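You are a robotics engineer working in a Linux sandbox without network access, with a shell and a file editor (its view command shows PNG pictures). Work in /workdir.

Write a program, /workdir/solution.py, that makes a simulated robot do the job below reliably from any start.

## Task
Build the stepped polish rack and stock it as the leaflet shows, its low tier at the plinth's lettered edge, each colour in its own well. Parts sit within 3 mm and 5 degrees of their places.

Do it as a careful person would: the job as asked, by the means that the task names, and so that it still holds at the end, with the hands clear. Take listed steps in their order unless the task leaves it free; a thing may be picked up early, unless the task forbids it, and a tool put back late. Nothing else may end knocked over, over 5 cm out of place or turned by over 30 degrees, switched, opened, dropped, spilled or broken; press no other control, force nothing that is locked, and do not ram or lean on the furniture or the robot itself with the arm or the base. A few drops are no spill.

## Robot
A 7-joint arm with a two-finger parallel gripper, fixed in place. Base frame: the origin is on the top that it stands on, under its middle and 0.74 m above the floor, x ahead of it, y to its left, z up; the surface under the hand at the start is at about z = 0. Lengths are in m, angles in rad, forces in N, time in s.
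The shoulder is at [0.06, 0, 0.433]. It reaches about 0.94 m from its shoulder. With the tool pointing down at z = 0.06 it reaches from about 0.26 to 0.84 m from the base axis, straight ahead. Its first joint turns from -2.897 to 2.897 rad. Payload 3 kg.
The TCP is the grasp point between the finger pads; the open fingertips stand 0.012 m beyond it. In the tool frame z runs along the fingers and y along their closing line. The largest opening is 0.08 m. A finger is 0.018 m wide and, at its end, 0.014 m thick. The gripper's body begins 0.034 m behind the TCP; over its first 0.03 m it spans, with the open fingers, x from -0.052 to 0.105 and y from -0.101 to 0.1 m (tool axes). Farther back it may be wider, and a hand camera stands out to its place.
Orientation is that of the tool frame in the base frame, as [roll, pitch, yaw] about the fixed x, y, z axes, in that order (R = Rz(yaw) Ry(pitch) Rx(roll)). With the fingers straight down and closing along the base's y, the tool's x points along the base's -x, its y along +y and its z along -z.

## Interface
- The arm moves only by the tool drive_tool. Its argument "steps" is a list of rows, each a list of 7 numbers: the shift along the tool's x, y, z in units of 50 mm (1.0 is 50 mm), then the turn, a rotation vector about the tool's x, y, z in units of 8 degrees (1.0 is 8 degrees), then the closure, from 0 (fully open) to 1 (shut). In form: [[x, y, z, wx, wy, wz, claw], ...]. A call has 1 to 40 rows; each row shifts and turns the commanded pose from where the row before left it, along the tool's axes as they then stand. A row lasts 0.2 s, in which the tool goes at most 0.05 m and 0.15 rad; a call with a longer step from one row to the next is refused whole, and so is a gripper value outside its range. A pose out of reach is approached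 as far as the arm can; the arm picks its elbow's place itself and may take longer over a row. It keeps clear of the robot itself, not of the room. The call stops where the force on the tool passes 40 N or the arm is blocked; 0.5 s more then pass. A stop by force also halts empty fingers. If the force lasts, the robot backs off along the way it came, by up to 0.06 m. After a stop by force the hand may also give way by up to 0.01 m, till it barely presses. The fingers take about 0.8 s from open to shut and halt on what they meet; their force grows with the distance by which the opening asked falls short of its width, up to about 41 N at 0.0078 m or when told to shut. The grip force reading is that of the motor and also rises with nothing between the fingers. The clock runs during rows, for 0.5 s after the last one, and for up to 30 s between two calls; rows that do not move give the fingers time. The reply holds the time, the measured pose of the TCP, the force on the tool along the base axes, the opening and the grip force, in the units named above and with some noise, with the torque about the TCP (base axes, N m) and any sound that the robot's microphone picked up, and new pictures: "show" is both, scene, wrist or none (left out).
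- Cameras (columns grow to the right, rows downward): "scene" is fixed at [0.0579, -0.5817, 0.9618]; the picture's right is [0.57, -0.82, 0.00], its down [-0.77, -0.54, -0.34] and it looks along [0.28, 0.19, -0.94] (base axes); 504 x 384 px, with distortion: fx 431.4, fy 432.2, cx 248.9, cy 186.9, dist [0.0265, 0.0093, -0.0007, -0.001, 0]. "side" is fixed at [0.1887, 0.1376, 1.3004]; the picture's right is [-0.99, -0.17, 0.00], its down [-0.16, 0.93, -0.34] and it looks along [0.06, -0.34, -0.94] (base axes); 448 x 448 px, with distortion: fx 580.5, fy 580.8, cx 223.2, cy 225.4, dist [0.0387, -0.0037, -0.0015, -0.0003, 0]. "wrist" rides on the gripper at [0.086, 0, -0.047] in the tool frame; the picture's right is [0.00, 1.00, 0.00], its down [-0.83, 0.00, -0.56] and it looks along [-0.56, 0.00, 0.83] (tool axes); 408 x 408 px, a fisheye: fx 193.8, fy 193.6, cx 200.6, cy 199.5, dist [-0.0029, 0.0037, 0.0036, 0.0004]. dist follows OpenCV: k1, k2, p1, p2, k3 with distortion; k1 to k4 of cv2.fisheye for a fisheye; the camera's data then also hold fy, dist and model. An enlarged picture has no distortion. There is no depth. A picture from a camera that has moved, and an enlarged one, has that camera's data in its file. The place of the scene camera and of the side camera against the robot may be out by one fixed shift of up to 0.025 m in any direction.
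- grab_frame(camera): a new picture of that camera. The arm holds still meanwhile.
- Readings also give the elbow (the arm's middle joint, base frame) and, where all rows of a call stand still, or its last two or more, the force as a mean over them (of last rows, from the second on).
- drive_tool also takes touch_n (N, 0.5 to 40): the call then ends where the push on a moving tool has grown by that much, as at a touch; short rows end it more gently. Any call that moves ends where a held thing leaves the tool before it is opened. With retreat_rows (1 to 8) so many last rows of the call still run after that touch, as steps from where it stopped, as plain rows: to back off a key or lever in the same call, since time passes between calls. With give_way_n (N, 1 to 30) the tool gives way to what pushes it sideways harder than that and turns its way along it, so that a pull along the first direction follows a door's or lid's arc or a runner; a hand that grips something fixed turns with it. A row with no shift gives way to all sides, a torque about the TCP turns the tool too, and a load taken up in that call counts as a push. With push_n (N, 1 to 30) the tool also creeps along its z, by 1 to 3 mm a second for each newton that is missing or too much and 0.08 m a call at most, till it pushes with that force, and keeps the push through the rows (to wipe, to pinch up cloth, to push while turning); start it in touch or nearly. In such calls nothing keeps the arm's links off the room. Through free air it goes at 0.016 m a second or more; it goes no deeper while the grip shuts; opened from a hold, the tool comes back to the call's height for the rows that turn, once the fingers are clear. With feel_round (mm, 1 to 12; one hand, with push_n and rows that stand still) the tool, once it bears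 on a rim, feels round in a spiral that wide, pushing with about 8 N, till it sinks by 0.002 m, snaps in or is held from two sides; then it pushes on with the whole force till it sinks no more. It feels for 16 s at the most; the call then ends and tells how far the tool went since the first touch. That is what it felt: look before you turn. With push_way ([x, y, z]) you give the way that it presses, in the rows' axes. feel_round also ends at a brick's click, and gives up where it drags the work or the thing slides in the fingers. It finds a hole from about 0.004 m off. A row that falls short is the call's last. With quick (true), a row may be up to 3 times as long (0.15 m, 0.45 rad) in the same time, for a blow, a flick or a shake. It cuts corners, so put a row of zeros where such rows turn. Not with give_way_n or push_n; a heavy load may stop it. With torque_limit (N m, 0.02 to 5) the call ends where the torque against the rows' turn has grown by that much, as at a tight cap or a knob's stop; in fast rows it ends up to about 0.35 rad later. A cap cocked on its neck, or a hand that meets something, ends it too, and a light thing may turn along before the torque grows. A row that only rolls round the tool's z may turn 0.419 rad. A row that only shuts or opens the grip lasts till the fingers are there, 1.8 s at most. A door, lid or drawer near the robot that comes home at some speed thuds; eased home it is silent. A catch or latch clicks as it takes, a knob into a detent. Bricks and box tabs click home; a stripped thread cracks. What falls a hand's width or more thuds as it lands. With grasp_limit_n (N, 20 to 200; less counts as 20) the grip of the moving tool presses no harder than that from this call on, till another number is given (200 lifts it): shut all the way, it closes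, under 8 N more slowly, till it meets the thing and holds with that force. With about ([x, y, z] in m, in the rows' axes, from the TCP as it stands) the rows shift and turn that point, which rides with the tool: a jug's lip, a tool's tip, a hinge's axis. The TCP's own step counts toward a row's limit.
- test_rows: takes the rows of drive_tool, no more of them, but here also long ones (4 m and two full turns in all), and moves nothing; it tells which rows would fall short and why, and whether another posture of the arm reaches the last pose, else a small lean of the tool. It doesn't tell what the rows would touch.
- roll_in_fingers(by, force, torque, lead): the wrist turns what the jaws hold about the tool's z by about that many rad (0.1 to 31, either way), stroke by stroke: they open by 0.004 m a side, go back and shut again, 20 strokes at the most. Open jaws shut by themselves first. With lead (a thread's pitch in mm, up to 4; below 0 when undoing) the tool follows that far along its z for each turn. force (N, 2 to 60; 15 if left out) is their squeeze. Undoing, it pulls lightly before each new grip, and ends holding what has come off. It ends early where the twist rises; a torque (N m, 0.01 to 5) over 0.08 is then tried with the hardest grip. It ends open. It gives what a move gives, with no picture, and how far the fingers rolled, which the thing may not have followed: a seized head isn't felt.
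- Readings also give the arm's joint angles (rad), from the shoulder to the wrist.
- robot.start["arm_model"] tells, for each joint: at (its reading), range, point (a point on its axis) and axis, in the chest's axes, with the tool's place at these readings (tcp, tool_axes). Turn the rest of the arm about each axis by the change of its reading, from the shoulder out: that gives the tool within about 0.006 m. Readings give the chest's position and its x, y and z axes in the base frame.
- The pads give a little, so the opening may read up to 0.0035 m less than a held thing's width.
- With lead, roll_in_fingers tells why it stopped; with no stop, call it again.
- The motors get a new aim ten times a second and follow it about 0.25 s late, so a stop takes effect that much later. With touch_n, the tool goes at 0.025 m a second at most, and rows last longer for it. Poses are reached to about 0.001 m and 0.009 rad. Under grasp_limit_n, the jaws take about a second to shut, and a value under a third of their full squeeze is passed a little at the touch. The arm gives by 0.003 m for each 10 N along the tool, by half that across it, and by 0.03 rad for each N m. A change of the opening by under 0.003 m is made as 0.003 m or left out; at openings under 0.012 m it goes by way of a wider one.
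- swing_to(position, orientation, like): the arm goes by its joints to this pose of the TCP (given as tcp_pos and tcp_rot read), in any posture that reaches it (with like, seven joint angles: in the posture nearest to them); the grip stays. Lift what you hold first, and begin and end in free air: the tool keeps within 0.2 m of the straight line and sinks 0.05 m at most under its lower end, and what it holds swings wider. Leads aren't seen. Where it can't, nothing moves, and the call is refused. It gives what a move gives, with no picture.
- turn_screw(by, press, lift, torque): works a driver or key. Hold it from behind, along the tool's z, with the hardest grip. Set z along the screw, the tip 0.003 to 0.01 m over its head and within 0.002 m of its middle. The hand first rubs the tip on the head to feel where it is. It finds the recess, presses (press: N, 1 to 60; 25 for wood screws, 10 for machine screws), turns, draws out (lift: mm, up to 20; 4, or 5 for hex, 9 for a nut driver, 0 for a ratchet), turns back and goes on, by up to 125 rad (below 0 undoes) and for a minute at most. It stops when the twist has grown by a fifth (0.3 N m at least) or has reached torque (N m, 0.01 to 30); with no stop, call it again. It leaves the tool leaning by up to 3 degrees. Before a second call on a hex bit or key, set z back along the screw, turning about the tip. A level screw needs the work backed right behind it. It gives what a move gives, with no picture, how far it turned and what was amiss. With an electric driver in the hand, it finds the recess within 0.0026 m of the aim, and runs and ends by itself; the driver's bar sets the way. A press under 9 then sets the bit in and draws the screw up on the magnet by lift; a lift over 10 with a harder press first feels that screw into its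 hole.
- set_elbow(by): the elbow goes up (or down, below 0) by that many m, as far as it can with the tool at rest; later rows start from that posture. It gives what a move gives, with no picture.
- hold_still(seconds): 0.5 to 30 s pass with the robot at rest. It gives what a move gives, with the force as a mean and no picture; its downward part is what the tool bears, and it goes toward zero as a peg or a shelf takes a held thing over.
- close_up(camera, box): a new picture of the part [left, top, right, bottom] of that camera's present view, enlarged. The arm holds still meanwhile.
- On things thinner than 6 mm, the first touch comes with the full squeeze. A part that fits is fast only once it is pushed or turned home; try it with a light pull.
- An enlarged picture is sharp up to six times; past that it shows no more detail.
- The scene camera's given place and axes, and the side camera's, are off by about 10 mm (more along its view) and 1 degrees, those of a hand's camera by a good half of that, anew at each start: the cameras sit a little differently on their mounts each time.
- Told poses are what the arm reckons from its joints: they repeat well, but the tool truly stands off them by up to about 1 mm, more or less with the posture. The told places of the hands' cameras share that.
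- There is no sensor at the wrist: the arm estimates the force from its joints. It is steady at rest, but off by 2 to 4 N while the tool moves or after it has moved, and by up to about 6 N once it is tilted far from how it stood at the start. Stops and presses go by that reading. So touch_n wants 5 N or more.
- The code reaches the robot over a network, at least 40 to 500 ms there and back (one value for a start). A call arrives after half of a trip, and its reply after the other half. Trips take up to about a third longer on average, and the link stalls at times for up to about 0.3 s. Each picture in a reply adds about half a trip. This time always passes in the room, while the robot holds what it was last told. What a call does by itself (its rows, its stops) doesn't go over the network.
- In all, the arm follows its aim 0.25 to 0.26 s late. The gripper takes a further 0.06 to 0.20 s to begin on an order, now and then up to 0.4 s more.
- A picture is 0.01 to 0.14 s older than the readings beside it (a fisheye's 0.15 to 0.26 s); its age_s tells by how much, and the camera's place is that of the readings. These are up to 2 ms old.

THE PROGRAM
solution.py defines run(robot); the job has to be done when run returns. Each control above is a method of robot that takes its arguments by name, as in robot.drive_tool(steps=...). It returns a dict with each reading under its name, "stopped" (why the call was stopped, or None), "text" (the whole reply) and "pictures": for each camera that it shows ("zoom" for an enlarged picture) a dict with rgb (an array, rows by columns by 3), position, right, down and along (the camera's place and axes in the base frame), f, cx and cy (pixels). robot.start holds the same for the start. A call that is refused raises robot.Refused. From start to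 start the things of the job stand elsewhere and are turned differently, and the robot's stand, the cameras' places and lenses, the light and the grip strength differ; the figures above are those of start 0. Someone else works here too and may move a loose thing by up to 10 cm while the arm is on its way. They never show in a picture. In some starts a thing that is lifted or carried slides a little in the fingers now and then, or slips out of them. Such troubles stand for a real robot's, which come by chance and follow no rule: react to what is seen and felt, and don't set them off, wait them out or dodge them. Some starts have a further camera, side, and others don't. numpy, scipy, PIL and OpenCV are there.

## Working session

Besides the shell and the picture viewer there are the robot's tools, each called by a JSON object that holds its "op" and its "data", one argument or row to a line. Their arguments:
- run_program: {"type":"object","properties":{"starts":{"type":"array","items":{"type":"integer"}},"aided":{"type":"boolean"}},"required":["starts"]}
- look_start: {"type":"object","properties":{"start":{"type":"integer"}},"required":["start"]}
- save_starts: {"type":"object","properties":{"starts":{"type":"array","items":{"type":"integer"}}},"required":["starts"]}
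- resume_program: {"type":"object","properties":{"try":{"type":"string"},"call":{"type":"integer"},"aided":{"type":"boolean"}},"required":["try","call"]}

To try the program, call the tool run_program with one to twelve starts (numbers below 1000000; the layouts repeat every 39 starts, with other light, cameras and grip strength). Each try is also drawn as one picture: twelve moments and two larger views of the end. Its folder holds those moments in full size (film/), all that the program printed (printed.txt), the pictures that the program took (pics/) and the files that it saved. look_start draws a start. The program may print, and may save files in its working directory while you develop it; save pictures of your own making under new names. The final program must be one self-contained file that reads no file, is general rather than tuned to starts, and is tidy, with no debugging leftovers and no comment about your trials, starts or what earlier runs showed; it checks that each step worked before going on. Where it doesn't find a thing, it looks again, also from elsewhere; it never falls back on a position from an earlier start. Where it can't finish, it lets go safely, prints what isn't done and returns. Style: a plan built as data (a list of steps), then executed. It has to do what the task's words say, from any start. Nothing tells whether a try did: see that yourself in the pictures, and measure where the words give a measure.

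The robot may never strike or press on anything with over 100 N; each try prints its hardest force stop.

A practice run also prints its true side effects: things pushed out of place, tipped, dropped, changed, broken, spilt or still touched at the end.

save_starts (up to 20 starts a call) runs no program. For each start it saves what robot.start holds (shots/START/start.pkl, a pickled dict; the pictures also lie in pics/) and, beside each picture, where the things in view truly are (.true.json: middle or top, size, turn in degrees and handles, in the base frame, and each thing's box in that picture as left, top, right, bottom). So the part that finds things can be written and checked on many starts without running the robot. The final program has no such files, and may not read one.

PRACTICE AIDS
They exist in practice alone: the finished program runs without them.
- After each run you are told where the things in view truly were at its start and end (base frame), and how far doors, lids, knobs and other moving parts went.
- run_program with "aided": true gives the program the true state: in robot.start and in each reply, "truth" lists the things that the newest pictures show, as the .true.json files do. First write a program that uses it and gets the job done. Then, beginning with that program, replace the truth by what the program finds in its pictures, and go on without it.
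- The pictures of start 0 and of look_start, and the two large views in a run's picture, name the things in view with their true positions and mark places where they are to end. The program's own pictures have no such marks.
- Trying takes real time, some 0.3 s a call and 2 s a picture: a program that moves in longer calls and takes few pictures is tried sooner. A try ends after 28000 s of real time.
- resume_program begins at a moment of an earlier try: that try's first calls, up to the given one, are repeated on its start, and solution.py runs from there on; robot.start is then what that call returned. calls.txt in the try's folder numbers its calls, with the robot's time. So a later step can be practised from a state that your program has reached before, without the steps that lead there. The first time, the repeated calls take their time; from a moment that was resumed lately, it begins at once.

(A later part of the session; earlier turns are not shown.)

```bash
cd /workdir; cat src/e_arm.py src/f_control.py src/g_plan.py
```

```text
# ---------------------------------------------------------------- the arm's geometry

SHOULDER = np.array([0.06, 0.0, 0.433])
UPPER_ARM = np.array([0.0825, 0.0, 0.316])
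FOREARM = np.array([-0.0825, 0.0, 0.384])
WRIST_TO_TCP = np.array([-0.088, 0.0, 0.207])
JOINT_RANGE = np.array([[-2.862, 2.862], [-1.728, 1.728], [-2.862, 2.862], [0.105, 3.037],
                        [-2.862, 2.862], [-0.576, 3.124], [-3.648, 2.077]])
HEADROOM, HEADROOM_FROM = 0.68, 0.34

# Balls that cover the links: the joint they follow, their place from the shoulder, elbow or wrist, their radius.
LINK_BALLS = [(1, 0, 0.055, 0, 0.07), (1, 0, -0.055, 0, 0.07), (1, 0, 0, 0.1, 0.07), (2, 0, 0, 0.19, 0.065),
              (2, 0.04, 0.02, 0.26, 0.07), (3, 0, 0.05, 0, 0.065), (3, 0, -0.05, 0, 0.065), (3, -0.06, 0, 0.07, 0.07),
              (3, -0.0825, 0, 0.14, 0.06), (4, 0, 0.05, -0.17, 0.055), (4, 0, 0.08, -0.09, 0.045), (4, 0, 0.065, 0, 0.06),
              (5, 0, -0.01, 0, 0.056), (5, -0.088, 0, -0.03, 0.055), (5, -0.088, 0, 0.03, 0.052), (5, -0.088, 0, 0.075, 0.047),
              (6, -0.045, -0.045, 0.082, 0.034)]
WRIST_BALLS = slice(9, None)
BASE_BALLS = np.array([[0.055, 0, 0.11, 0.078], [0.057, 0, 0.16, 0.07], [0.06, 0, 0.22, 0.062], [0.06, 0, 0.29, 0.065], [0.06, 0, 0.36, 0.075],
                       [0.06, 0, 0.433, 0.1], [-0.02, 0, 0.14, 0.08]])


def spin(axis, angles):
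    """Rotation matrices about y (1) or z (2) for an array of angles."""
    a, b = (2, 0) if axis == 1 else (0, 1)
    out = np.zeros(np.shape(angles) + (3, 3))
    out[..., axis, axis] = 1
    out[..., a, a] = out[..., b, b] = np.cos(angles)
    out[..., b, a] = np.sin(angles)
    out[..., a, b] = -out[..., b, a]
    return out


def forward(joints):
    """For rows of joint angles: the tool's poses and the link balls (x, y, z, radius)."""
    joints = np.atleast_2d(joints)
    axes = list(itertools.accumulate((spin(2 - k % 2, joints[:, k]) for k in range(7)), np.matmul))
    elbow = SHOULDER + axes[2] @ UPPER_ARM
    wrist = elbow + axes[3] @ FOREARM
    origins = [SHOULDER] * 3 + [elbow, wrist, wrist, wrist + axes[5] @ (WRIST_TO_TCP * EX)]
    balls = np.zeros((len(joints), len(LINK_BALLS), 4))
    for k, (joint, *place, radius) in enumerate(LINK_BALLS):
        balls[:, k, :3], balls[:, k, 3] = origins[joint] + axes[joint] @ place, radius
    poses = np.tile(np.eye(4), (len(joints), 1, 1))
    poses[:, :3, :3], poses[:, :3, 3] = axes[6], wrist + axes[5] @ WRIST_TO_TCP
    return poses, balls


def postures(pose):
    """All the joint angles, finely sampled, that put the tool at the pose."""
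    q7 = np.arange(*JOINT_RANGE[6], 0.008)
    hand = pose[:3, :3] @ spin(2, -q7)
    span = pose[:3, 3] - hand @ WRIST_TO_TCP - SHOULDER
    upper, lower = np.linalg.norm(UPPER_ARM), np.linalg.norm(FOREARM)
    crook = math.atan2(UPPER_ARM[0], UPPER_ARM[2]) - math.atan2(FOREARM[0], FOREARM[2])
    found = []
    with np.errstate(invalid="ignore"):
        q4 = crook + np.arccos((dot(span, span) - upper ** 2 - lower ** 2) / (2 * upper * lower))
        in_forearm = spin(1, -q4) @ UPPER_ARM + FOREARM
        in_hand = np.einsum("nij,ni->nj", hand, span)
        opening = np.arccos(in_forearm[:, 2] / np.hypot(in_hand[:, 0], in_hand[:, 2]))
        for sign in (1, -1):
            q6 = wrap(sign * opening - np.arctan2(in_hand[:, 0], in_hand[:, 2]))
            rolled = np.einsum("nij,nj->ni", spin(1, q6), in_hand) * np.sign(in_forearm[:, :1])
            q5 = np.arctan2(-rolled[:, 1], rolled[:, 0])
            arm = hand @ spin(1, -q6) @ spin(2, -q5) @ spin(1, -q4)
            for flip in (1, -1):
                found.append(np.c_[np.arctan2(flip * arm[:, 1, 2], flip * arm[:, 0, 2]), flip * np.arccos(arm[:, 2, 2]),
                                   np.arctan2(flip * arm[:, 2, 1], -flip * arm[:, 2, 0]), q4, q5, q6, q7])
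    found = np.vstack(found)
    return found[((found > JOINT_RANGE[:, 0] + 0.02) & (found < JOINT_RANGE[:, 1] - 0.02)).all(1)]


def strain(joints):
    """How awkward postures are: twisted upper arm or forearm, joints near their stops."""
    room = np.minimum(joints - JOINT_RANGE[:, 0], JOINT_RANGE[:, 1] - joints)
    near_stops = np.maximum(0, 1 - room / np.array([0.4, 0.4, 0.4, 0.12, 0.4, 0.4, 0.3])) ** 2
    swivel = np.sin(joints[..., 1]) * np.sin(joints[..., 2])
    return 3 * near_stops.sum(-1) + 0.5 * joints[..., 2] ** 2 + 4 * swivel ** 2 + 0.15 * joints[..., 4] ** 2


def follow(joints, poses):
    """The postures that the arm passes through, from joints on, as its tool follows the poses; or None."""
    passed = [joints]
    for pose in poses:
        for _ in range(10):
            tools = forward(joints + 1e-5 * np.eye(8, 7, -1))[0]
            miss = offset(tools[0], pose)
            if np.abs(miss).max() < 0.001:
                break
            steps = inverse(tools[0]) @ tools[1:] * 1e5
            rates = np.c_[steps[:, :3, 3], steps[:, 2, 1], steps[:, 0, 2], steps[:, 1, 0]]
            for _ in range(2):
                wanted = joints + rates @ np.linalg.solve(rates.T @ rates + 1e-5 * np.eye(6), miss)
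                rates[(wanted < JOINT_RANGE[:, 0]) | (wanted > JOINT_RANGE[:, 1])] = 0
            joints = np.clip(wanted, *JOINT_RANGE.T)
        else:
            return None
        passed.append(joints)
    return np.array(passed)


def between(start, end, length=0.03, angle=0.15):
    """Poses at even steps along the straight way from start (left out) to end."""
    six = offset(start, end)
    count = max(1, math.ceil(np.linalg.norm(six[:3]) / length), math.ceil(np.linalg.norm(six[3:]) / angle))
    return [start @ nudge(six * (k + 1) / count) for k in range(count)]


def aim(place, azimuth, pitch=0.0, roll=0.0):
    """The tool pointing down with its camera towards azimuth; pitch above zero lifts the camera's side."""
    return level(*place, azimuth) @ turn(EX * math.pi) @ turn(EY * pitch) @ turn(EX * roll)


# ---------------------------------------------------------------- clearance

class Solids:
    """Boxes, each with its own pose."""

    def __init__(self, groups):
        frames = [pose @ shift(*b.mean(0)) for pose, boxes in groups for b in boxes]
        self.frames = np.array(frames).reshape(-1, 4, 4)
        self.halves = np.array([(b[1] - b[0]) / 2 for _, boxes in groups for b in boxes]).reshape(-1, 3)

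    def gap_to_balls(self, balls):
        """For each row of balls, the least gap to any box."""
        local = np.einsum("mij,nkmi->nkmj", self.frames[:, :3, :3], balls[:, :, None, :3] - self.frames[:, :3, 3])
        beyond = np.abs(local) - self.halves
        gaps = np.linalg.norm(np.maximum(beyond, 0), axis=3) + np.minimum(beyond.max(3), 0)
        return (gaps - balls[:, :, None, 3]).min((1, 2), initial=1.0)

    def gap_to(self, others, pose, ample=0.05):
        """The least gap, by separating axes and at most ample, to other boxes carried by pose."""
        theirs = pose @ others.frames
        apart = theirs[None, :, :3, 3] - self.frames[:, None, :3, 3]
        beyond = np.abs(np.einsum("mij,mni->mnj", self.frames[:, :3, :3], apart)) - self.halves[:, None]
        mine, other = np.nonzero(beyond.max(2) - np.linalg.norm(others.halves, axis=1) < ample)
        a, b = self.frames[mine, :3, :3].transpose(0, 2, 1), theirs[other, :3, :3].transpose(0, 2, 1)
        axes = unit(np.concatenate([a, b, np.cross(a[:, :, None], b[:, None]).reshape(-1, 9, 3)], 1))
        extent = (np.abs(axes @ a.transpose(0, 2, 1)) @ self.halves[mine, :, None]
                  + np.abs(axes @ b.transpose(0, 2, 1)) @ others.halves[other, :, None])[..., 0]
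        gaps = np.where(dot(axes, axes) > 0.5, np.abs(dot(axes, apart[mine, other, None])) - extent, -1.0)
        return gaps.max(1).min(initial=ample)


PALM = [box((-0.022, 0.022), (-0.094, 0.094), (-0.064, -0.034)), box((-0.026, 0.026), (-0.102, 0.102), (-0.064, -0.042)),
        box((-0.033, 0.033), (-0.104, 0.104), (-0.1, -0.058)), box((-0.053, 0), (-0.02, 0.02), (-0.1, -0.043)),
        box((0.072, 0.096), (-0.014, 0.014), (-0.06, -0.04)), box((0.08, 0.106), (-0.014, 0.014), (-0.075, -0.054)),
        box((0.02, 0.09), (-0.009, 0.009), (-0.11, -0.06))]
STAND = [box((-0.2, 0.148), (-0.132, 0.217), (0.068, 0.101)), box((-0.13, 0.1), (-0.11, 0.15), (0, 0.07)),
         box((-0.195, -0.105), (0.115, 0.205), (0.1, 1.5))]
COMPASS = circle(1, 0, 24)[:, :2]


def fingers(opening):
    return [box((-half, half), (sign * opening / 2, sign * (opening / 2 + thick)), along) for sign in (1, -1)
            for half, thick, along in ((0.008, 0.0142, (-0.006, 0.011)), (0.01, 0.02, (-0.018, -0.006)), (0.011, 0.027, (-0.034, -0.018)))]


def hand(opening, *loads):
    """The hand's solids in the tool's axes, with those of loads: pairs of a pose in these axes and boxes."""
    return Solids([(np.eye(4), PALM + fingers(opening)), *loads])


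def fingertips(opening):
    return np.array(list(itertools.product((-0.009, 0.009), (-opening / 2 - 0.014, opening / 2 + 0.014), [0.012])))


PALM_SOLIDS = Solids([(np.eye(4), PALM)])
PALM_CORNERS = Shape("palm", PALM).corners


class Room:
    """What the arm must keep clear of: things, its stand, the top, all that lies far from the known ground,
    and whatever hangs overhead along the wall behind the leaflet. Balks are tool poses that did not work out."""

    def __init__(self, bodies, ground, balks):
        self.balks = balks
        self.things = Solids([(np.eye(4), STAND)] + [(b.pose, b.shape.solids) for b in bodies])
        self.bounds = np.maximum((np.array(ground)[:, :2] @ COMPASS.T).max(0) + 0.21, COMPASS @ SHOULDER[:2] + 0.25)
        self.eaves = COMPASS, COMPASS @ SHOULDER[:2] + HEADROOM_FROM
        for leaflet in (b for b in bodies if b.shape is LEAFLET):
            back = unit(leaflet.pose[:2, 1])[None]
            self.eaves = back, back @ leaflet.pose[:2, 3] - 0.1

    def hand_gap(self, solids, pose):
        corners = carry(pose, PALM_CORNERS)
        return min(self.things.gap_to(solids, pose), corners[:, 2].min() - TRAY_FLOOR,
                   (self.bounds - corners[:, :2] @ COMPASS.T).min())

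    def arm_gaps(self, joints):
        """For rows of joint angles, the least gap of the links to anything."""
        poses, balls = forward(joints)
        centres, radii = balls[..., :3], balls[..., 3]
        overhead = np.maximum(HEADROOM - centres[..., 2], (self.eaves[1] - centres[..., :2] @ self.eaves[0].T).min(2)) - radii
        around = (self.bounds - centres[..., :2] @ COMPASS.T).min(2) - radii
        wrist = balls[:, WRIST_BALLS, None]
        to_base = np.linalg.norm(wrist[..., :3] - BASE_BALLS[:, :3], axis=3) - wrist[..., 3] - BASE_BALLS[:, 3]
        base = np.tile(BASE_BALLS, (len(poses), 1, 1))
        base[..., :3] = (BASE_BALLS[:, :3] - poses[:, None, :3, 3]) @ poses[:, :3, :3]
        return np.minimum.reduce([self.things.gap_to_balls(balls), PALM_SOLIDS.gap_to_balls(base), to_base.min((1, 2)),
                                  np.minimum.reduce([overhead, around, centres[..., 2] - radii - TRAY_FLOOR]).min(1)])

    def gap_along(self, joints, solids):
        return min(self.arm_gaps(joints).min(), *(self.hand_gap(solids, pose) for pose in forward(joints)[0]))

    def posture(self, route, near=None):
        """The cost of the best posture from which the tool can follow a route, and the joints at the route's end."""
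        def effort(joints):
            return strain(joints) + (0 if near is None else 0.08 * np.abs(joints - near).sum(-1))

        options = postures(route[0])
        options = options[np.argsort(effort(options))][:360:6]
        best = math.inf, None
        if len(options):
            costs = effort(options) + crowding(self.arm_gaps(options))
            poses = [pose for start, end in zip(route, route[1:]) for pose in between(start, end)]
            for index in np.argsort(costs)[:3]:
                passed = follow(options[index], poses) if costs[index] < best[0] - 0.5 else None
                cost = math.inf if passed is None else effort(passed).max() + crowding(self.arm_gaps(passed).min())
                if cost < best[0]:
                    best = float(cost), passed[-1]
        return best


def crowding(gap, ample=0.02):
    """The cost of passing something with this gap."""
    return np.where(gap < MM, math.inf, 4 * np.maximum(0, 1 - gap / ample) ** 3)


# ---------------------------------------------------------------- commanding the robot

WIDEST = 0.08


class Trouble(Exception):
    """Something did not go as planned; the step that met it is tried again."""


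class Arm:
    """The robot's controls in terms of poses, with its latest readings."""

    def __init__(self, robot):
        self.robot = robot
        self.mount = Body(None, np.eye(4))
        self.claw = 0.0
        self.holding = None
        self._note(robot.start, None)

    def _note(self, reply, goal):
        self.pose = shift(*reply["tcp_pos"])
        self.pose[:3, :3] = Rotation.from_euler("xyz", reply["tcp_rot"]).as_matrix()
        self.joints = np.array(reply["joint angles"], float)
        self.opening = float(reply["gripper_width"])
        self.stopped = reply["stopped"]
        self.goal = self.pose if goal is None or self.stopped else goal
        if self.holding is not None and (self.opening < self.holding / 3 or "left the tool" in (self.stopped or "")):
            self.holding = None
            raise Trouble("the part slipped out of the fingers")
        return not self.stopped

    def swing(self, joints, pose=None, splits=2):
        """Goes by the joints to a posture, in halves if the robot finds the arc too wide."""
        pose = forward(joints)[0][0] if pose is None else pose
        angles = Rotation.from_matrix(pose[:3, :3]).as_euler("xyz")
        try:
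            reply = self.robot.swing_to(position=pose[:3, 3].tolist(), orientation=angles.tolist(), like=joints.tolist())
        except self.robot.Refused as refusal:
            if not splits:
                raise Trouble(f"the arm refused to swing ({refusal})") from refusal
            return self.swing((self.joints + joints) / 2, None, splits - 1) and self.swing(joints, pose, splits - 1)
        return self._note(reply, pose)

    def drive(self, *route, stride=0.025, **options):
        """Moves straight from pose to pose; tells whether the tool got through without a stop."""
        poses = [self.goal]
        for pose in route:
            if max(gap(poses[-1], pose)) > 0.02 * MM:
                poses += between(poses[-1], pose, stride, 4 * stride)
        rows = [offset(a, b) / np.repeat([0.05, 8 * DEG], 3) for a, b in zip(poses, poses[1:])]
        for first in range(0, len(rows), 40):
            steps = [row.tolist() + [self.claw] for row in rows[first:first + 40]]
            if not self._note(self.robot.drive_tool(steps=steps, **options), poses[first + len(steps)]):
                return False
        return True

    def move(self, *route, **options):
        """Like drive, where a stop means trouble."""
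        if not self.drive(*route, **options):
            raise Trouble(f"the hand was held up ({self.stopped})")

    def set_fingers(self, opening):
        claw, self.holding = float(np.clip(1 - opening / WIDEST, 0, 1)), None
        if claw != self.claw:
            self.claw = claw
            self._note(self.robot.drive_tool(steps=[[0.0] * 6 + [claw]]), self.goal)

    def look(self, points=(), field=0.07):
        """A whole picture, then enlarged ones that cover the points with fields about that wide."""
        self._note(self.robot.hold_still(seconds=0.5), self.goal)
        whole = View(self.robot.grab_frame(camera="wrist")["pictures"]["wrist"], self.opening, self.mount)
        return [whole] + self.zoom(whole, points, field)

    def zoom(self, whole, points, field=0.07):
        views = []
        for point in points:
            pixel = whole.pixels(point)
            if whole.framed(pixel, 10) and not any(view.framed(view.pixels(point), 70) for view in views):
                half = np.clip(whole.focal[0] * field / 2 / np.linalg.norm(point - whole.pose[:3, 3]), 30, 75)
                centre = np.clip(pixel, half, whole.size - half)
                reply = self.robot.close_up(camera="wrist", box=[int(v) for v in np.r_[centre - half, centre + half]])
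                views.append(View(reply["pictures"]["zoom"], self.opening, self.mount))
        return views


# ---------------------------------------------------------------- ways to hold the parts

@dataclass(eq=False)
class Grasp:
    """The tool's pose in a part's axes, the width it holds, the opening it comes with, and what speaks against it."""
    pose: np.ndarray
    width: float
    opening: float
    cost: float
    rough: bool = False


@dataclass(eq=False)
class Kind:
    """How one kind of part is handled: its grasps, the turns that leave it alike, how deep it goes in,
    where it waits over its seat, and its points that are worth a close look."""
    shape: Shape
    grasps: list
    twins: list
    depth: float
    hover: tuple
    marks: list


def spins(count):
    return [turn(EZ * 2 * math.pi * k / count) for k in range(count)]


def leaning(place, azimuth, pitch=0, roll=0):
    return aim(place, azimuth * DEG, pitch * DEG, roll * DEG)


def grazing(rest, point, azimuth, pitch, clear):
    """The tool, in the axes of a resting part, with its lowest fingertips at a point but just clear of the floor."""
    tool = leaning((0, 0, 0), azimuth, pitch)
    tip = carry(tool, (-0.009 * np.clip(pitch / 15, -1, 1), 0, 0.012))
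    tool[:3, 3] = *(carry(rest, point) - tip)[:2], clear - carry(tool, fingertips(0))[:, 2].min()
    return inverse(rest) @ tool


def raising(rest, point, foot, pitch, clear):
    """A grazing tool that leans so that the lying part can be stood up with the direction foot pointing down."""
    azimuth = math.atan2(*(rest[:3, :3] @ foot)[1::-1]) / DEG
    return grazing(rest, point, azimuth + 180 * (pitch < 0), pitch, clear)


def side_grasps():
    by_faces = [Grasp(leaning((0, 0.034, 0.088), azimuth, pitch), 2 * SIDE_HALF, 0.024, cost + (pitch / 25) ** 2)
                for azimuth, cost in ((-90, 0), (90, 1.5)) for pitch in (0, 10, -10, 20, -20, 30, -30)]
    return by_faces + [Grasp(raising(rest, (0, STEP_RUN, 0.086), -EZ, pitch, MM), STEP_RUN, 0.062, cost)
                       for rest in SIDE.falls for pitch, cost in ((-32, 4), (45, 5), (35, 6))]


def tier_grasps():
    across = [Grasp(grazing(np.eye(4), (x * MM, 0, 0), azimuth, pitch, MM), 2 * TIER_Y, 0.053, (x / 30) ** 2 + (pitch / 15) ** 2)
              for x in (0, 20, -20, 40, -40) for azimuth in (0, 180) for pitch in (0, 12, -12, 25)]
    by_wells = [Grasp(leaning((0, WELL_Y, TIER_TOP - (8.5 - abs(pitch) / 8) * MM), azimuth, pitch) @ shift(z=-0.012),
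                      0.067, 0.076, 4 + (pitch / 30) ** 2, abs(pitch) > 10)
                for azimuth in (-90, 90) for pitch in (0, 8, -8, -15, -20, -25, -30)]
    by_an_end = [Grasp(raising(rest, (0.08 * end, 0, 0), -end * EX, pitch, MM), width, width + 0.01, 8, True)
                 for rest, width in zip(TIER.rests + TIER.falls, [2 * TIER_Y] * 2 + [TIER_TOP] * 2)
                 for end in (1, -1) for pitch in (45, -35)]
    return across + by_wells + by_an_end


def rail_grasps():
    by_bar = [Grasp(leaning((x * MM, 0, BAR_HEIGHT), 0, 0, roll), 2 * BAR_RADIUS, 0.014, (x / 40) ** 2 + (roll / 30) ** 2)
              for x in range(-45, 46, 15) for roll in (0, 5, -5, 10, -10, 16, -16, 22, -22, 30, -30)]
    return by_bar + [Grasp(raising(RAIL.falls[0], (x, 0, 0.023), -EZ, pitch, 0.2 * MM), 2 * BAR_RADIUS, 0.016, cost)
                     for x in (-LEG_X, LEG_X) for pitch, cost in ((-33, 4), (45, 6))]


def bottle_grasps():
    return ([Grasp(leaning((0, 0, 0.057), 0, pitch), 2 * CAP_RADIUS, 0.025, (pitch / 30) ** 2, pitch < -12)
             for pitch in (0, 15, -10, 30, -25)]
            + [Grasp(raising(BOTTLE.rests[1], (0, 0, 0.052), -EZ, pitch, 1.5 * MM), 2 * CAP_RADIUS, 0.028, cost, True)
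               for pitch, cost in ((45, 3), (-33, 4))])


SIDES = Kind(SIDE, side_grasps(), spins(1), SLOT_DEPTH, (0.03, 0, 0.025), [pin_foot(0), pin_foot(1)])
TIERS = Kind(TIER, tier_grasps(), spins(1), PIN_HEIGHT, (0, -0.01, 0.04), [(x, 0, TIER_TOP) for x in (-0.075, 0.075)])
RAILS = Kind(RAIL, rail_grasps(), spins(2), LEG_DEPTH, (0, 0, 0.022), [(x, 0, 0.015) for x in (-LEG_X, LEG_X)])
BOTTLES = Kind(BOTTLE, bottle_grasps(), spins(24), WELL_DEPTH, (0, 0, 0.025), [(0, 0, 0.03)])


# ---------------------------------------------------------------- the plan

@dataclass(eq=False)
class Step:
    """A part to be fitted. Each mate names a host, a point of the host, and the point of the part that goes there."""
    name: str
    kind: Kind
    mates: list
    colour: str = ""

    @property
    def sort(self):
        return self.kind.shape, self.colour

    @property
    def hosts(self):
        return list(dict.fromkeys(host for host, _, _ in self.mates))


TIER_NAMES = ["low tier", "middle tier", "top tier"]
SIDE_PLACES = {"left side": -SIDE_X, "right side": SIDE_X}
COLOURS = [["red", "orange", "yellow"], ["green", "teal", "blue"], ["purple", "pink", "black"]]

PLAN = (
    [Step(name, SIDES, [("plinth", (x, y, PLINTH_TOP - SLOT_DEPTH), (0, y, 0)) for y in (-0.06, 0.06)])
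     for name, x in SIDE_PLACES.items()]
    + [Step(tier, TIERS, [(side, pin_foot(k), (x, 0, 0)) for side, x in SIDE_PLACES.items()])
       for k, tier in enumerate(TIER_NAMES)]
    + [Step(f"rail of the {tier}", RAILS, [(tier, (x, LEG_Y, TIER_TOP - LEG_DEPTH), (x, 0, 0)) for x in (-LEG_X, LEG_X)])
       for tier in TIER_NAMES]
    + [Step(f"{colour} bottle", BOTTLES, [(tier, (x, WELL_Y, TIER_TOP - WELL_DEPTH), (0, 0, 0))], colour)
       for tier, row in zip(TIER_NAMES, COLOURS) for x, colour in zip((-WELL_X, 0, WELL_X), row)]
)

HOMES = {"plinth": np.zeros(3)}
for planned in PLAN:
    HOMES[planned.name] = np.mean([HOMES[host] + point - np.array(own) for host, point, own in planned.mates], 0)
```

```bash
cd /workdir; cat src/h_bench.py src/i_routes.py
```

```text
# ---------------------------------------------------------------- what is known of the work place

# For each shape: how many there are, the least score in a sweep and the least support of a fit.
STOCK = {PLINTH: (1, 0.4, 0.7), LEAFLET: (1, 0.3, 0.7), TIER: (3, 0.55, 0.62), SIDE: (2, 0.65, 0.5), RAIL: (3, 0.85, 0.33),
         BOTTLE: (1, 0.5, 0.45)}
SORTS = [(shape, "") for shape in STOCK if shape is not BOTTLE] + [(BOTTLE, colour) for row in COLOURS for colour in row]


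class Bench:
    """The things that have been seen: loose ones, the one in hand, and by name those that make up the rack."""

    def __init__(self):
        self.loose, self.held, self.built = [], None, {}
        self.fixtures, self.vacated, self.balks = [], [], []
        self.last_seen = {}
        self.white = np.full(3, 170.0)
        self.ground = [np.array([0.39, 0.0, 0.0])]

    @property
    def bodies(self):
        return self.loose + list(self.built.values())

    def all_of(self, shape, colour=""):
        return [b for b in self.bodies + [self.held] if b and b.shape is shape and b.colour == colour]

    def missing(self):
        return [sort for sort in SORTS if len(self.all_of(*sort)) < STOCK[sort[0]][0]]

    def room(self, *without):
        return Room([b for b in self.bodies + self.fixtures if b not in without], self.ground, self.balks)

    def lose(self, body):
        self.last_seen[body.shape, body.colour] = body.place
        self.loose = [b for b in self.loose if b is not body]

    def pick_up(self, part):
        self.loose.remove(part)
        self.held = part
        if part.pose[2, 2] > 0.99 and not part.astray:
            self.vacated.append(Body(part.shape, part.pose))
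            if part.shape is SIDE:
                self.fixtures.append(Body(HOLDER, part.pose))

    # ---- the rack

    def seat(self, step):
        """Where a step's part belongs, going by its hosts."""
        targets = np.array([carry(self.built[host].pose, point) for host, point, _ in step.mates])
        own = np.array([point for _, _, point in step.mates])
        yaw = yaw_of(self.built[step.hosts[0]].pose)
        if len(own) > 1:
            yaw = math.atan2(*(targets[1] - targets[0])[1::-1]) - math.atan2(*(own[1] - own[0])[1::-1])
        return level(*targets.mean(0), yaw) @ shift(*-own.mean(0))

    def place_rack(self, pose):
        for name, body in self.built.items():
            body.pose = level(*pose[:2, 3], 0, yaw_of(pose)) @ shift(*HOMES[name])

    def fit_rack(self, views, leeway, reaches, screens=()):
        """Fits the rack as one piece; tells what share of its edges then show."""
        plinth, rack = self.built["plinth"], list(self.built.values())
        self.place_rack(plinth.pose)
        freedom = Freedom(rack, plinth.pose, spread((leeway, leeway, 0.6), (0.03, 0.03, leeway / 2)))
        fit([freedom], views, self.bodies + list(screens), reaches)
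        return sum(b.support * b.evidence for b in rack) / (sum(b.evidence for b in rack) + 1e-9)

    def measure_rack(self, views, hosts, screens=()):
        """Finds the rack near its known place, and the hosts within their play; tells whether it is there."""
        before = self.built["plinth"].pose
        share = self.fit_rack(views, 1, (2.5, 1.5, 1), screens)
        if share < 0.6:
            near = self.built["plinth"].pose
            wider = self.fit_rack(views, 5, (8, 6, 4, 2.5, 1.5, 1), screens)
            if wider < share + 0.08:
                self.place_rack(near if share > 0.4 else before)
            share = max(share, wider)
        if share > 0.4:
            fit([upright(self.built[name], (0.5, 0.5, 0.2), (0.1, 0.1, 0.3)) for name in hosts], views, self.bodies + list(screens), (1.5, 1, 0.7, 0.7))
        return share > 0.4

    # ---- loose things

    def settle(self, shape, colour, pose, views):
        """The body that fits the views best near a pose, on the top or on a tray."""
        scene = [b for b in self.bodies if np.linalg.norm(b.place - pose[:3, 3]) < 0.3]
        ends = spins(2) if shape is TIER else spins(1)
        floors = [TRAY_FLOOR] if shape is RAIL and pose[2, 2] > 0.9 else [0, TRAY_FLOOR]
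        tried = [Body(shape, shape.lowered(pose, floor) @ end, colour, views=tuple(views)) for floor in floors for end in ends]
        for body in tried:
            fit([upright(body, (4, 4, 0.3), (0.05, 0.05, 3))], views, scene, (5, 4, 2.5, 1.5, 1))
        return max(tried, key=lambda body: body.support)

    def confirm(self, part, views):
        """Fits a part afresh to near views; tells whether it is there."""
        scene = [b for b in self.bodies if b is not part]
        floors = [0, TRAY_FLOOR] if part.shape is BOTTLE and not part.astray else [part.shape.underside(part.pose)]
        leeway = (4, 3) if part.astray else ((4, 4, 0.5), (0.1, 0.1, 3))
        tried = [Body(part.shape, part.shape.lowered(part.pose, floor), part.colour) for floor in floors]
        for body in tried:
            fit([upright(body, *leeway)], views + (list(part.views) if part.astray else []), scene, (6, 4, 2.5, 1.5, 1, 0.7))
            judge(body, views, scene + [body])
        best = max(tried, key=lambda body: body.support)
        if best.support < 0.4 or (part.colour and colour_share(best, views, scene, self.white) < 0.1):
            return False
        part.pose = best.pose
        return True

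    def discover(self, views, centre, reach, sorts=SORTS):
        """Adds the missing things that the views show within reach of a centre."""
        chart = Chart([v for v in views if v.bend is not None], centre, reach, self.white)
        for shape, colour in [sort for sort in self.missing() if sort in sorts]:
            count, least_score, least_support = STOCK[shape]
            found = [(score, self.settle(shape, colour, pose, views)) for rest in shape.rests
                     for pose, score in chart.sweep(shape, rest, colour, count + 1) if score > least_score]
            for _, body in sorted(found, key=lambda pair: -pair[0] - pair[1].support):
                if (body.support > least_support and (shape, colour) in self.missing()
                        and not any(overlap(body, other) for other in self.bodies)
                        and (not colour or colour_share(body, views, self.bodies, self.white) > 0.15)):
                    self.loose.append(body)

    def add_landmarks(self, view):
        """Adds the plinth and the tiers that one view shows, however far off the camera's told pose is."""
        chart = Chart([view], view.pose[:3, 3], 0.45, self.white)
        for shape, floor in ((PLINTH, 0), (TIER, TRAY_FLOOR)):
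            count, least_score, least_support = STOCK[shape]
            for pose, score in chart.sweep(shape, np.eye(4), "", count):
                body = Body(shape, shift(z=floor) @ pose)
                if score > least_score and (shape, "") in self.missing() and not any(overlap(body, b) for b in self.bodies):
                    trial = Body(shape, body.pose)
                    fit([upright(trial, (10, 10, 12), (1, 1, 3))], [view], (), (6, 4, 2.5, 1.5, 1))
                    if trial.support > least_support:
                        self.loose.append(body)

    def calibrate(self, views, mount, reaches):
        """Finds how the camera sits on the hand from the plinth and the tiers, and what white looks like."""
        marks = [b for b in self.bodies if b.shape in (PLINTH, TIER)]
        for body in marks:
            body.pose = level(*body.pose[:2, 3], 0 if body.shape is PLINTH else TRAY_FLOOR, yaw_of(body.pose))
        fit([upright(b, (20, 20, 0.3 if b.shape is PLINTH else 2), (0.05, 0.05, 5)) for b in marks], views, self.bodies, reaches, mount)
        spots = [carry(b.pose, (x, y, TIER_TOP)) for b in self.all_of(TIER) for x in (-0.07, -0.0235, 0.0235, 0.07) for y in (-0.006, 0.006)]
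        if spots:
            shown = [view.colours(view.pixels(np.array(spots)))[view.sees(np.array(spots), self.bodies)] for view in views]
            self.white = np.median(np.vstack(shown + [self.white]), 0)


# ---------------------------------------------------------------- choosing grasps, routes and viewpoints

@dataclass(eq=False)
class Leg:
    """One end of a transfer: the part's pose there, the tool's way out as shifts, and the joints at its end."""
    pose: np.ndarray
    way: list
    cost: float
    joints: np.ndarray = None


@dataclass(eq=False)
class Transfer:
    part: Body
    grasp: Grasp
    take: Leg
    put: Leg

    @property
    def cost(self):
        return self.grasp.cost + self.take.cost + self.put.cost


def along(way, pose):
    return [shift(*step) @ pose for step in way]


def backed_off(tool, distance=0.032):
    """The tool drawn back as steeply as the plane of its pads allows."""
    return shift(*distance * unit(EZ - tool[2, 1] * tool[:3, 1])) @ tool


def legs(kind, grasp, poses, ways, room):
    """The legs that the hand has room for, the cheapest first."""
    bare, laden = hand(grasp.opening), hand(grasp.width, (inverse(grasp.pose), kind.shape.solids))
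    found = []
    for pose in poses:
        tool = pose @ grasp.pose
        if tool[2, 2] > -0.45 or carry(tool, fingertips(grasp.opening))[:, 2].min() < kind.shape.underside(pose) - 0.5 * MM:
            continue
        at_part = crowding(min(room.hand_gap(bare, tool), room.hand_gap(bare, backed_off(tool))), 0.012)
        at_part += 4 * sum(np.abs(offset(tool, balk) / (10 * MM, 10 * MM, 20 * MM, 0.1, 0.1, 0.2)).max() < 1 for balk in room.balks)
        for extra, way in ways if at_part < math.inf else []:
            route = along(way, tool)
            passed = between(route[1], route[-1], 0.02)
            cost = extra + max(at_part, crowding(min(room.hand_gap(laden, p) for p in passed) + MM, 0.008))
            found.append(Leg(pose, way, float(cost)))
            if cost <= extra + at_part:
                break
    return sorted((leg for leg in found if leg.cost < math.inf), key=lambda leg: leg.cost)


def best_leg(options, grasp, room, near, limit=math.inf):
    """The leg that is cheapest, and under a limit, once the arm's posture counts too; or None."""
    best = None
    for leg in options:
        if leg.cost >= limit:
            break
        cost, joints = room.posture(along(leg.way, leg.pose @ grasp.pose), near)
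        if leg.cost + cost < limit:
            best, limit = Leg(leg.pose, leg.way, leg.cost + cost, joints), leg.cost + cost - 0.1
    return best


def ways_out(kind, place):
    """Straight up, or up a little and then away from the robot or towards it; each with its cost."""
    up, outward = (kind.depth + 0.008) * EZ, unit((place - SHOULDER) * (1, 1, 0))
    return [(cost, [0 * up, up, up + rise * EZ + out * outward]) for cost, rise, out in
            ((0, 0.04, 0), (0.5, 0.04, 0.04), (1, 0.03, 0.08), (1, 0.04, -0.05))]


def ways_in(step, seat):
    """From the seat up to where the part waits: inward of its mates, so that the camera sees them."""
    kind = step.kind
    inward = -np.sign(np.mean([point[0] for _, point, _ in step.mates]))
    hover = seat[:3, :3] @ (np.array(kind.hover) * (inward, 1, 1)) + kind.depth * EZ
    return [(0, [0 * EZ, hover[2] * EZ, hover]), (1, [0 * EZ, (kind.depth + 0.012) * EZ])]


def best_transfer(bench, kind, parts, targets, put_ways, joints, rough):
    """The cheapest way to bring one of the parts to one of the target poses, or None."""
    targets = [target @ twin for target in targets for twin in kind.twins]
    rooms = {part: bench.room(part) for part in parts}
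    best, limit = None, math.inf
    for grasp, part in itertools.product(sorted(kind.grasps, key=lambda grasp: grasp.cost), parts):
        if grasp.cost < limit and (rough or not grasp.rough):
            room = rooms[part]
            takes = legs(kind, grasp, [part.pose @ twin for twin in kind.twins], ways_out(kind, part.place), room)
            puts = legs(kind, grasp, targets, put_ways, room) if takes else []
            take = best_leg(takes, grasp, room, joints, limit - grasp.cost - puts[0].cost) if puts else None
            put = best_leg(puts, grasp, room, take.joints, limit - grasp.cost - take.cost) if take else None
            if put:
                best = Transfer(part, grasp, take, put)
                limit = best.cost - 0.1
    return best


def rises(room, solids, pose, joints):
    """The pose and ever higher ones to which the tool can go straight up; each with the joints there."""
    found = [(pose, joints)]
    near = min(room.gap_along(joints[None], solids), 0.01)
    for height in (0.025, 0.05, 0.08, 0.12, 0.17, 0.23):
        passed = follow(found[-1][1], between(found[-1][0], shift(z=height) @ pose, 0.02))
        if passed is None or room.gap_along(passed, solids) < near - MM:
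            break
        found.append((shift(z=height) @ pose, passed[-1]))
    return found


def swept(first, last):
    return np.linspace(first, last, 2 + int(np.abs(last - first).max() / 0.04))


def passable(room, solids, passed, margins):
    """Whether the hand keeps these margins in the postures passed, and the arm half as much."""
    return ((room.arm_gaps(passed) > margins / 2).all()
            and all(room.hand_gap(solids, pose) > margin for pose, margin in zip(forward(passed)[0], margins)))


def detour(room, solids, first, last, ample):
    """Postures that lead from first to last round all obstacles, found by growing a random tree from each; or None."""
    ends = np.array([first, last])
    spare = np.array([min(room.hand_gap(solids, forward(end)[0][0]), 2 * room.arm_gaps(end)[0]) - MM for end in ends])

    def free(one, other):
        passed = swept(one, other)
        margins = (spare + 0.02 * np.abs(passed[:, None] - ends).max(2)).min(1)
        return passable(room, solids, passed, np.minimum(margins, ample))

    def nearest(tree, joints):
        return min(tree, key=lambda path: np.abs(path[-1] - joints) @ (2, 2, 1, 2, 1, 1, 0.5))

    random, trees = np.random.default_rng(0), [[[first]], [[last]]]
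    for count in range(600):
        wish = first + (last - first) * random.uniform(0, 1, 7) + random.normal(0, 0.3, 7) - (0, 0.3, 0, 0.15, 0, 0, 0)
        path = nearest(trees[count % 2], wish)
        step = path[-1] + (wish - path[-1]) * min(1, random.uniform(0.1, 0.7) / np.abs(wish - path[-1]).max())
        step = np.clip(step, JOINT_RANGE[:, 0] + 0.05, JOINT_RANGE[:, 1] - 0.05)
        if free(path[-1], step):
            trees[count % 2].append(path + [step])
            other = nearest(trees[1 - count % 2], step)
            if free(step, other[-1]):
                stops = (path + [step] + other[::-1])[::-1 if count % 2 else 1]
                kept = [0]
                while kept[-1] < len(stops) - 1:
                    kept.append(next(k for k in range(len(stops) - 1, kept[-1], -1) if free(stops[kept[-1]], stops[k])))
                return [stops[k] for k in kept[1:]]
    return None


def passage(room, solids, start, start_joints, end, end_joints):
    """The lowest roomy passage between two poses: the pose to climb to, the postures to swing to, and the pose
    at the last of these."""
    climbs, descents = rises(room, solids, start, start_joints), rises(room, solids, end, end_joints)
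    pairs = sorted(itertools.product(range(len(climbs)), range(len(descents))), key=lambda pair: pair[0] ** 2 + pair[1] ** 2)
    for ample in (0.026, 0.014, 0.005):
        for (here, first), (there, last) in ((climbs[i], descents[j]) for i, j in pairs):
            passed = swept(first, last)
            if passable(room, solids, passed, np.full(len(passed), ample)):
                return here, [last], there
        (here, first), (there, last) = climbs[:3][-1], descents[:3][-1]
        stops = detour(room, solids, first, last, ample)
        if stops:
            return here, stops, there
    raise Trouble("there is no clear way for the arm")


def viewpoint(room, solids, target, eyes, screens, near):
    """The best tool pose and joints from which the camera, at one of the eyes (cost, place), sees the target; or None."""
    options = []
    for (extra, eye), azimuth, pitch in itertools.product(eyes, range(0, 360, 20), (0, 20, -20)):
        tool = leaning((0, 0, 0), azimuth, pitch)
        tool[:3, 3] = eye - carry(tool, MOUNT[:3, 3])
        sight = unit(carry(inverse(tool @ MOUNT), target))
        if sight[2] > 0.75 and sight[1] < 0.2 and not any(
                hidden(carry(inverse(b.pose), [target]), carry(inverse(b.pose), eye), b.shape.screens, MM)[0] for b in screens):
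            options.append((extra + 4 * (1 - sight[2]) + (pitch / 40) ** 2 + crowding(room.hand_gap(solids, tool) - 0.01), tool))
    best, least = None, math.inf
    for cost, tool in sorted(options, key=lambda option: option[0]):
        if cost >= least:
            break
        strained, joints = room.posture([tool], near)
        if cost + strained < least:
            best, least = (tool, joints), cost + strained
    return best
```

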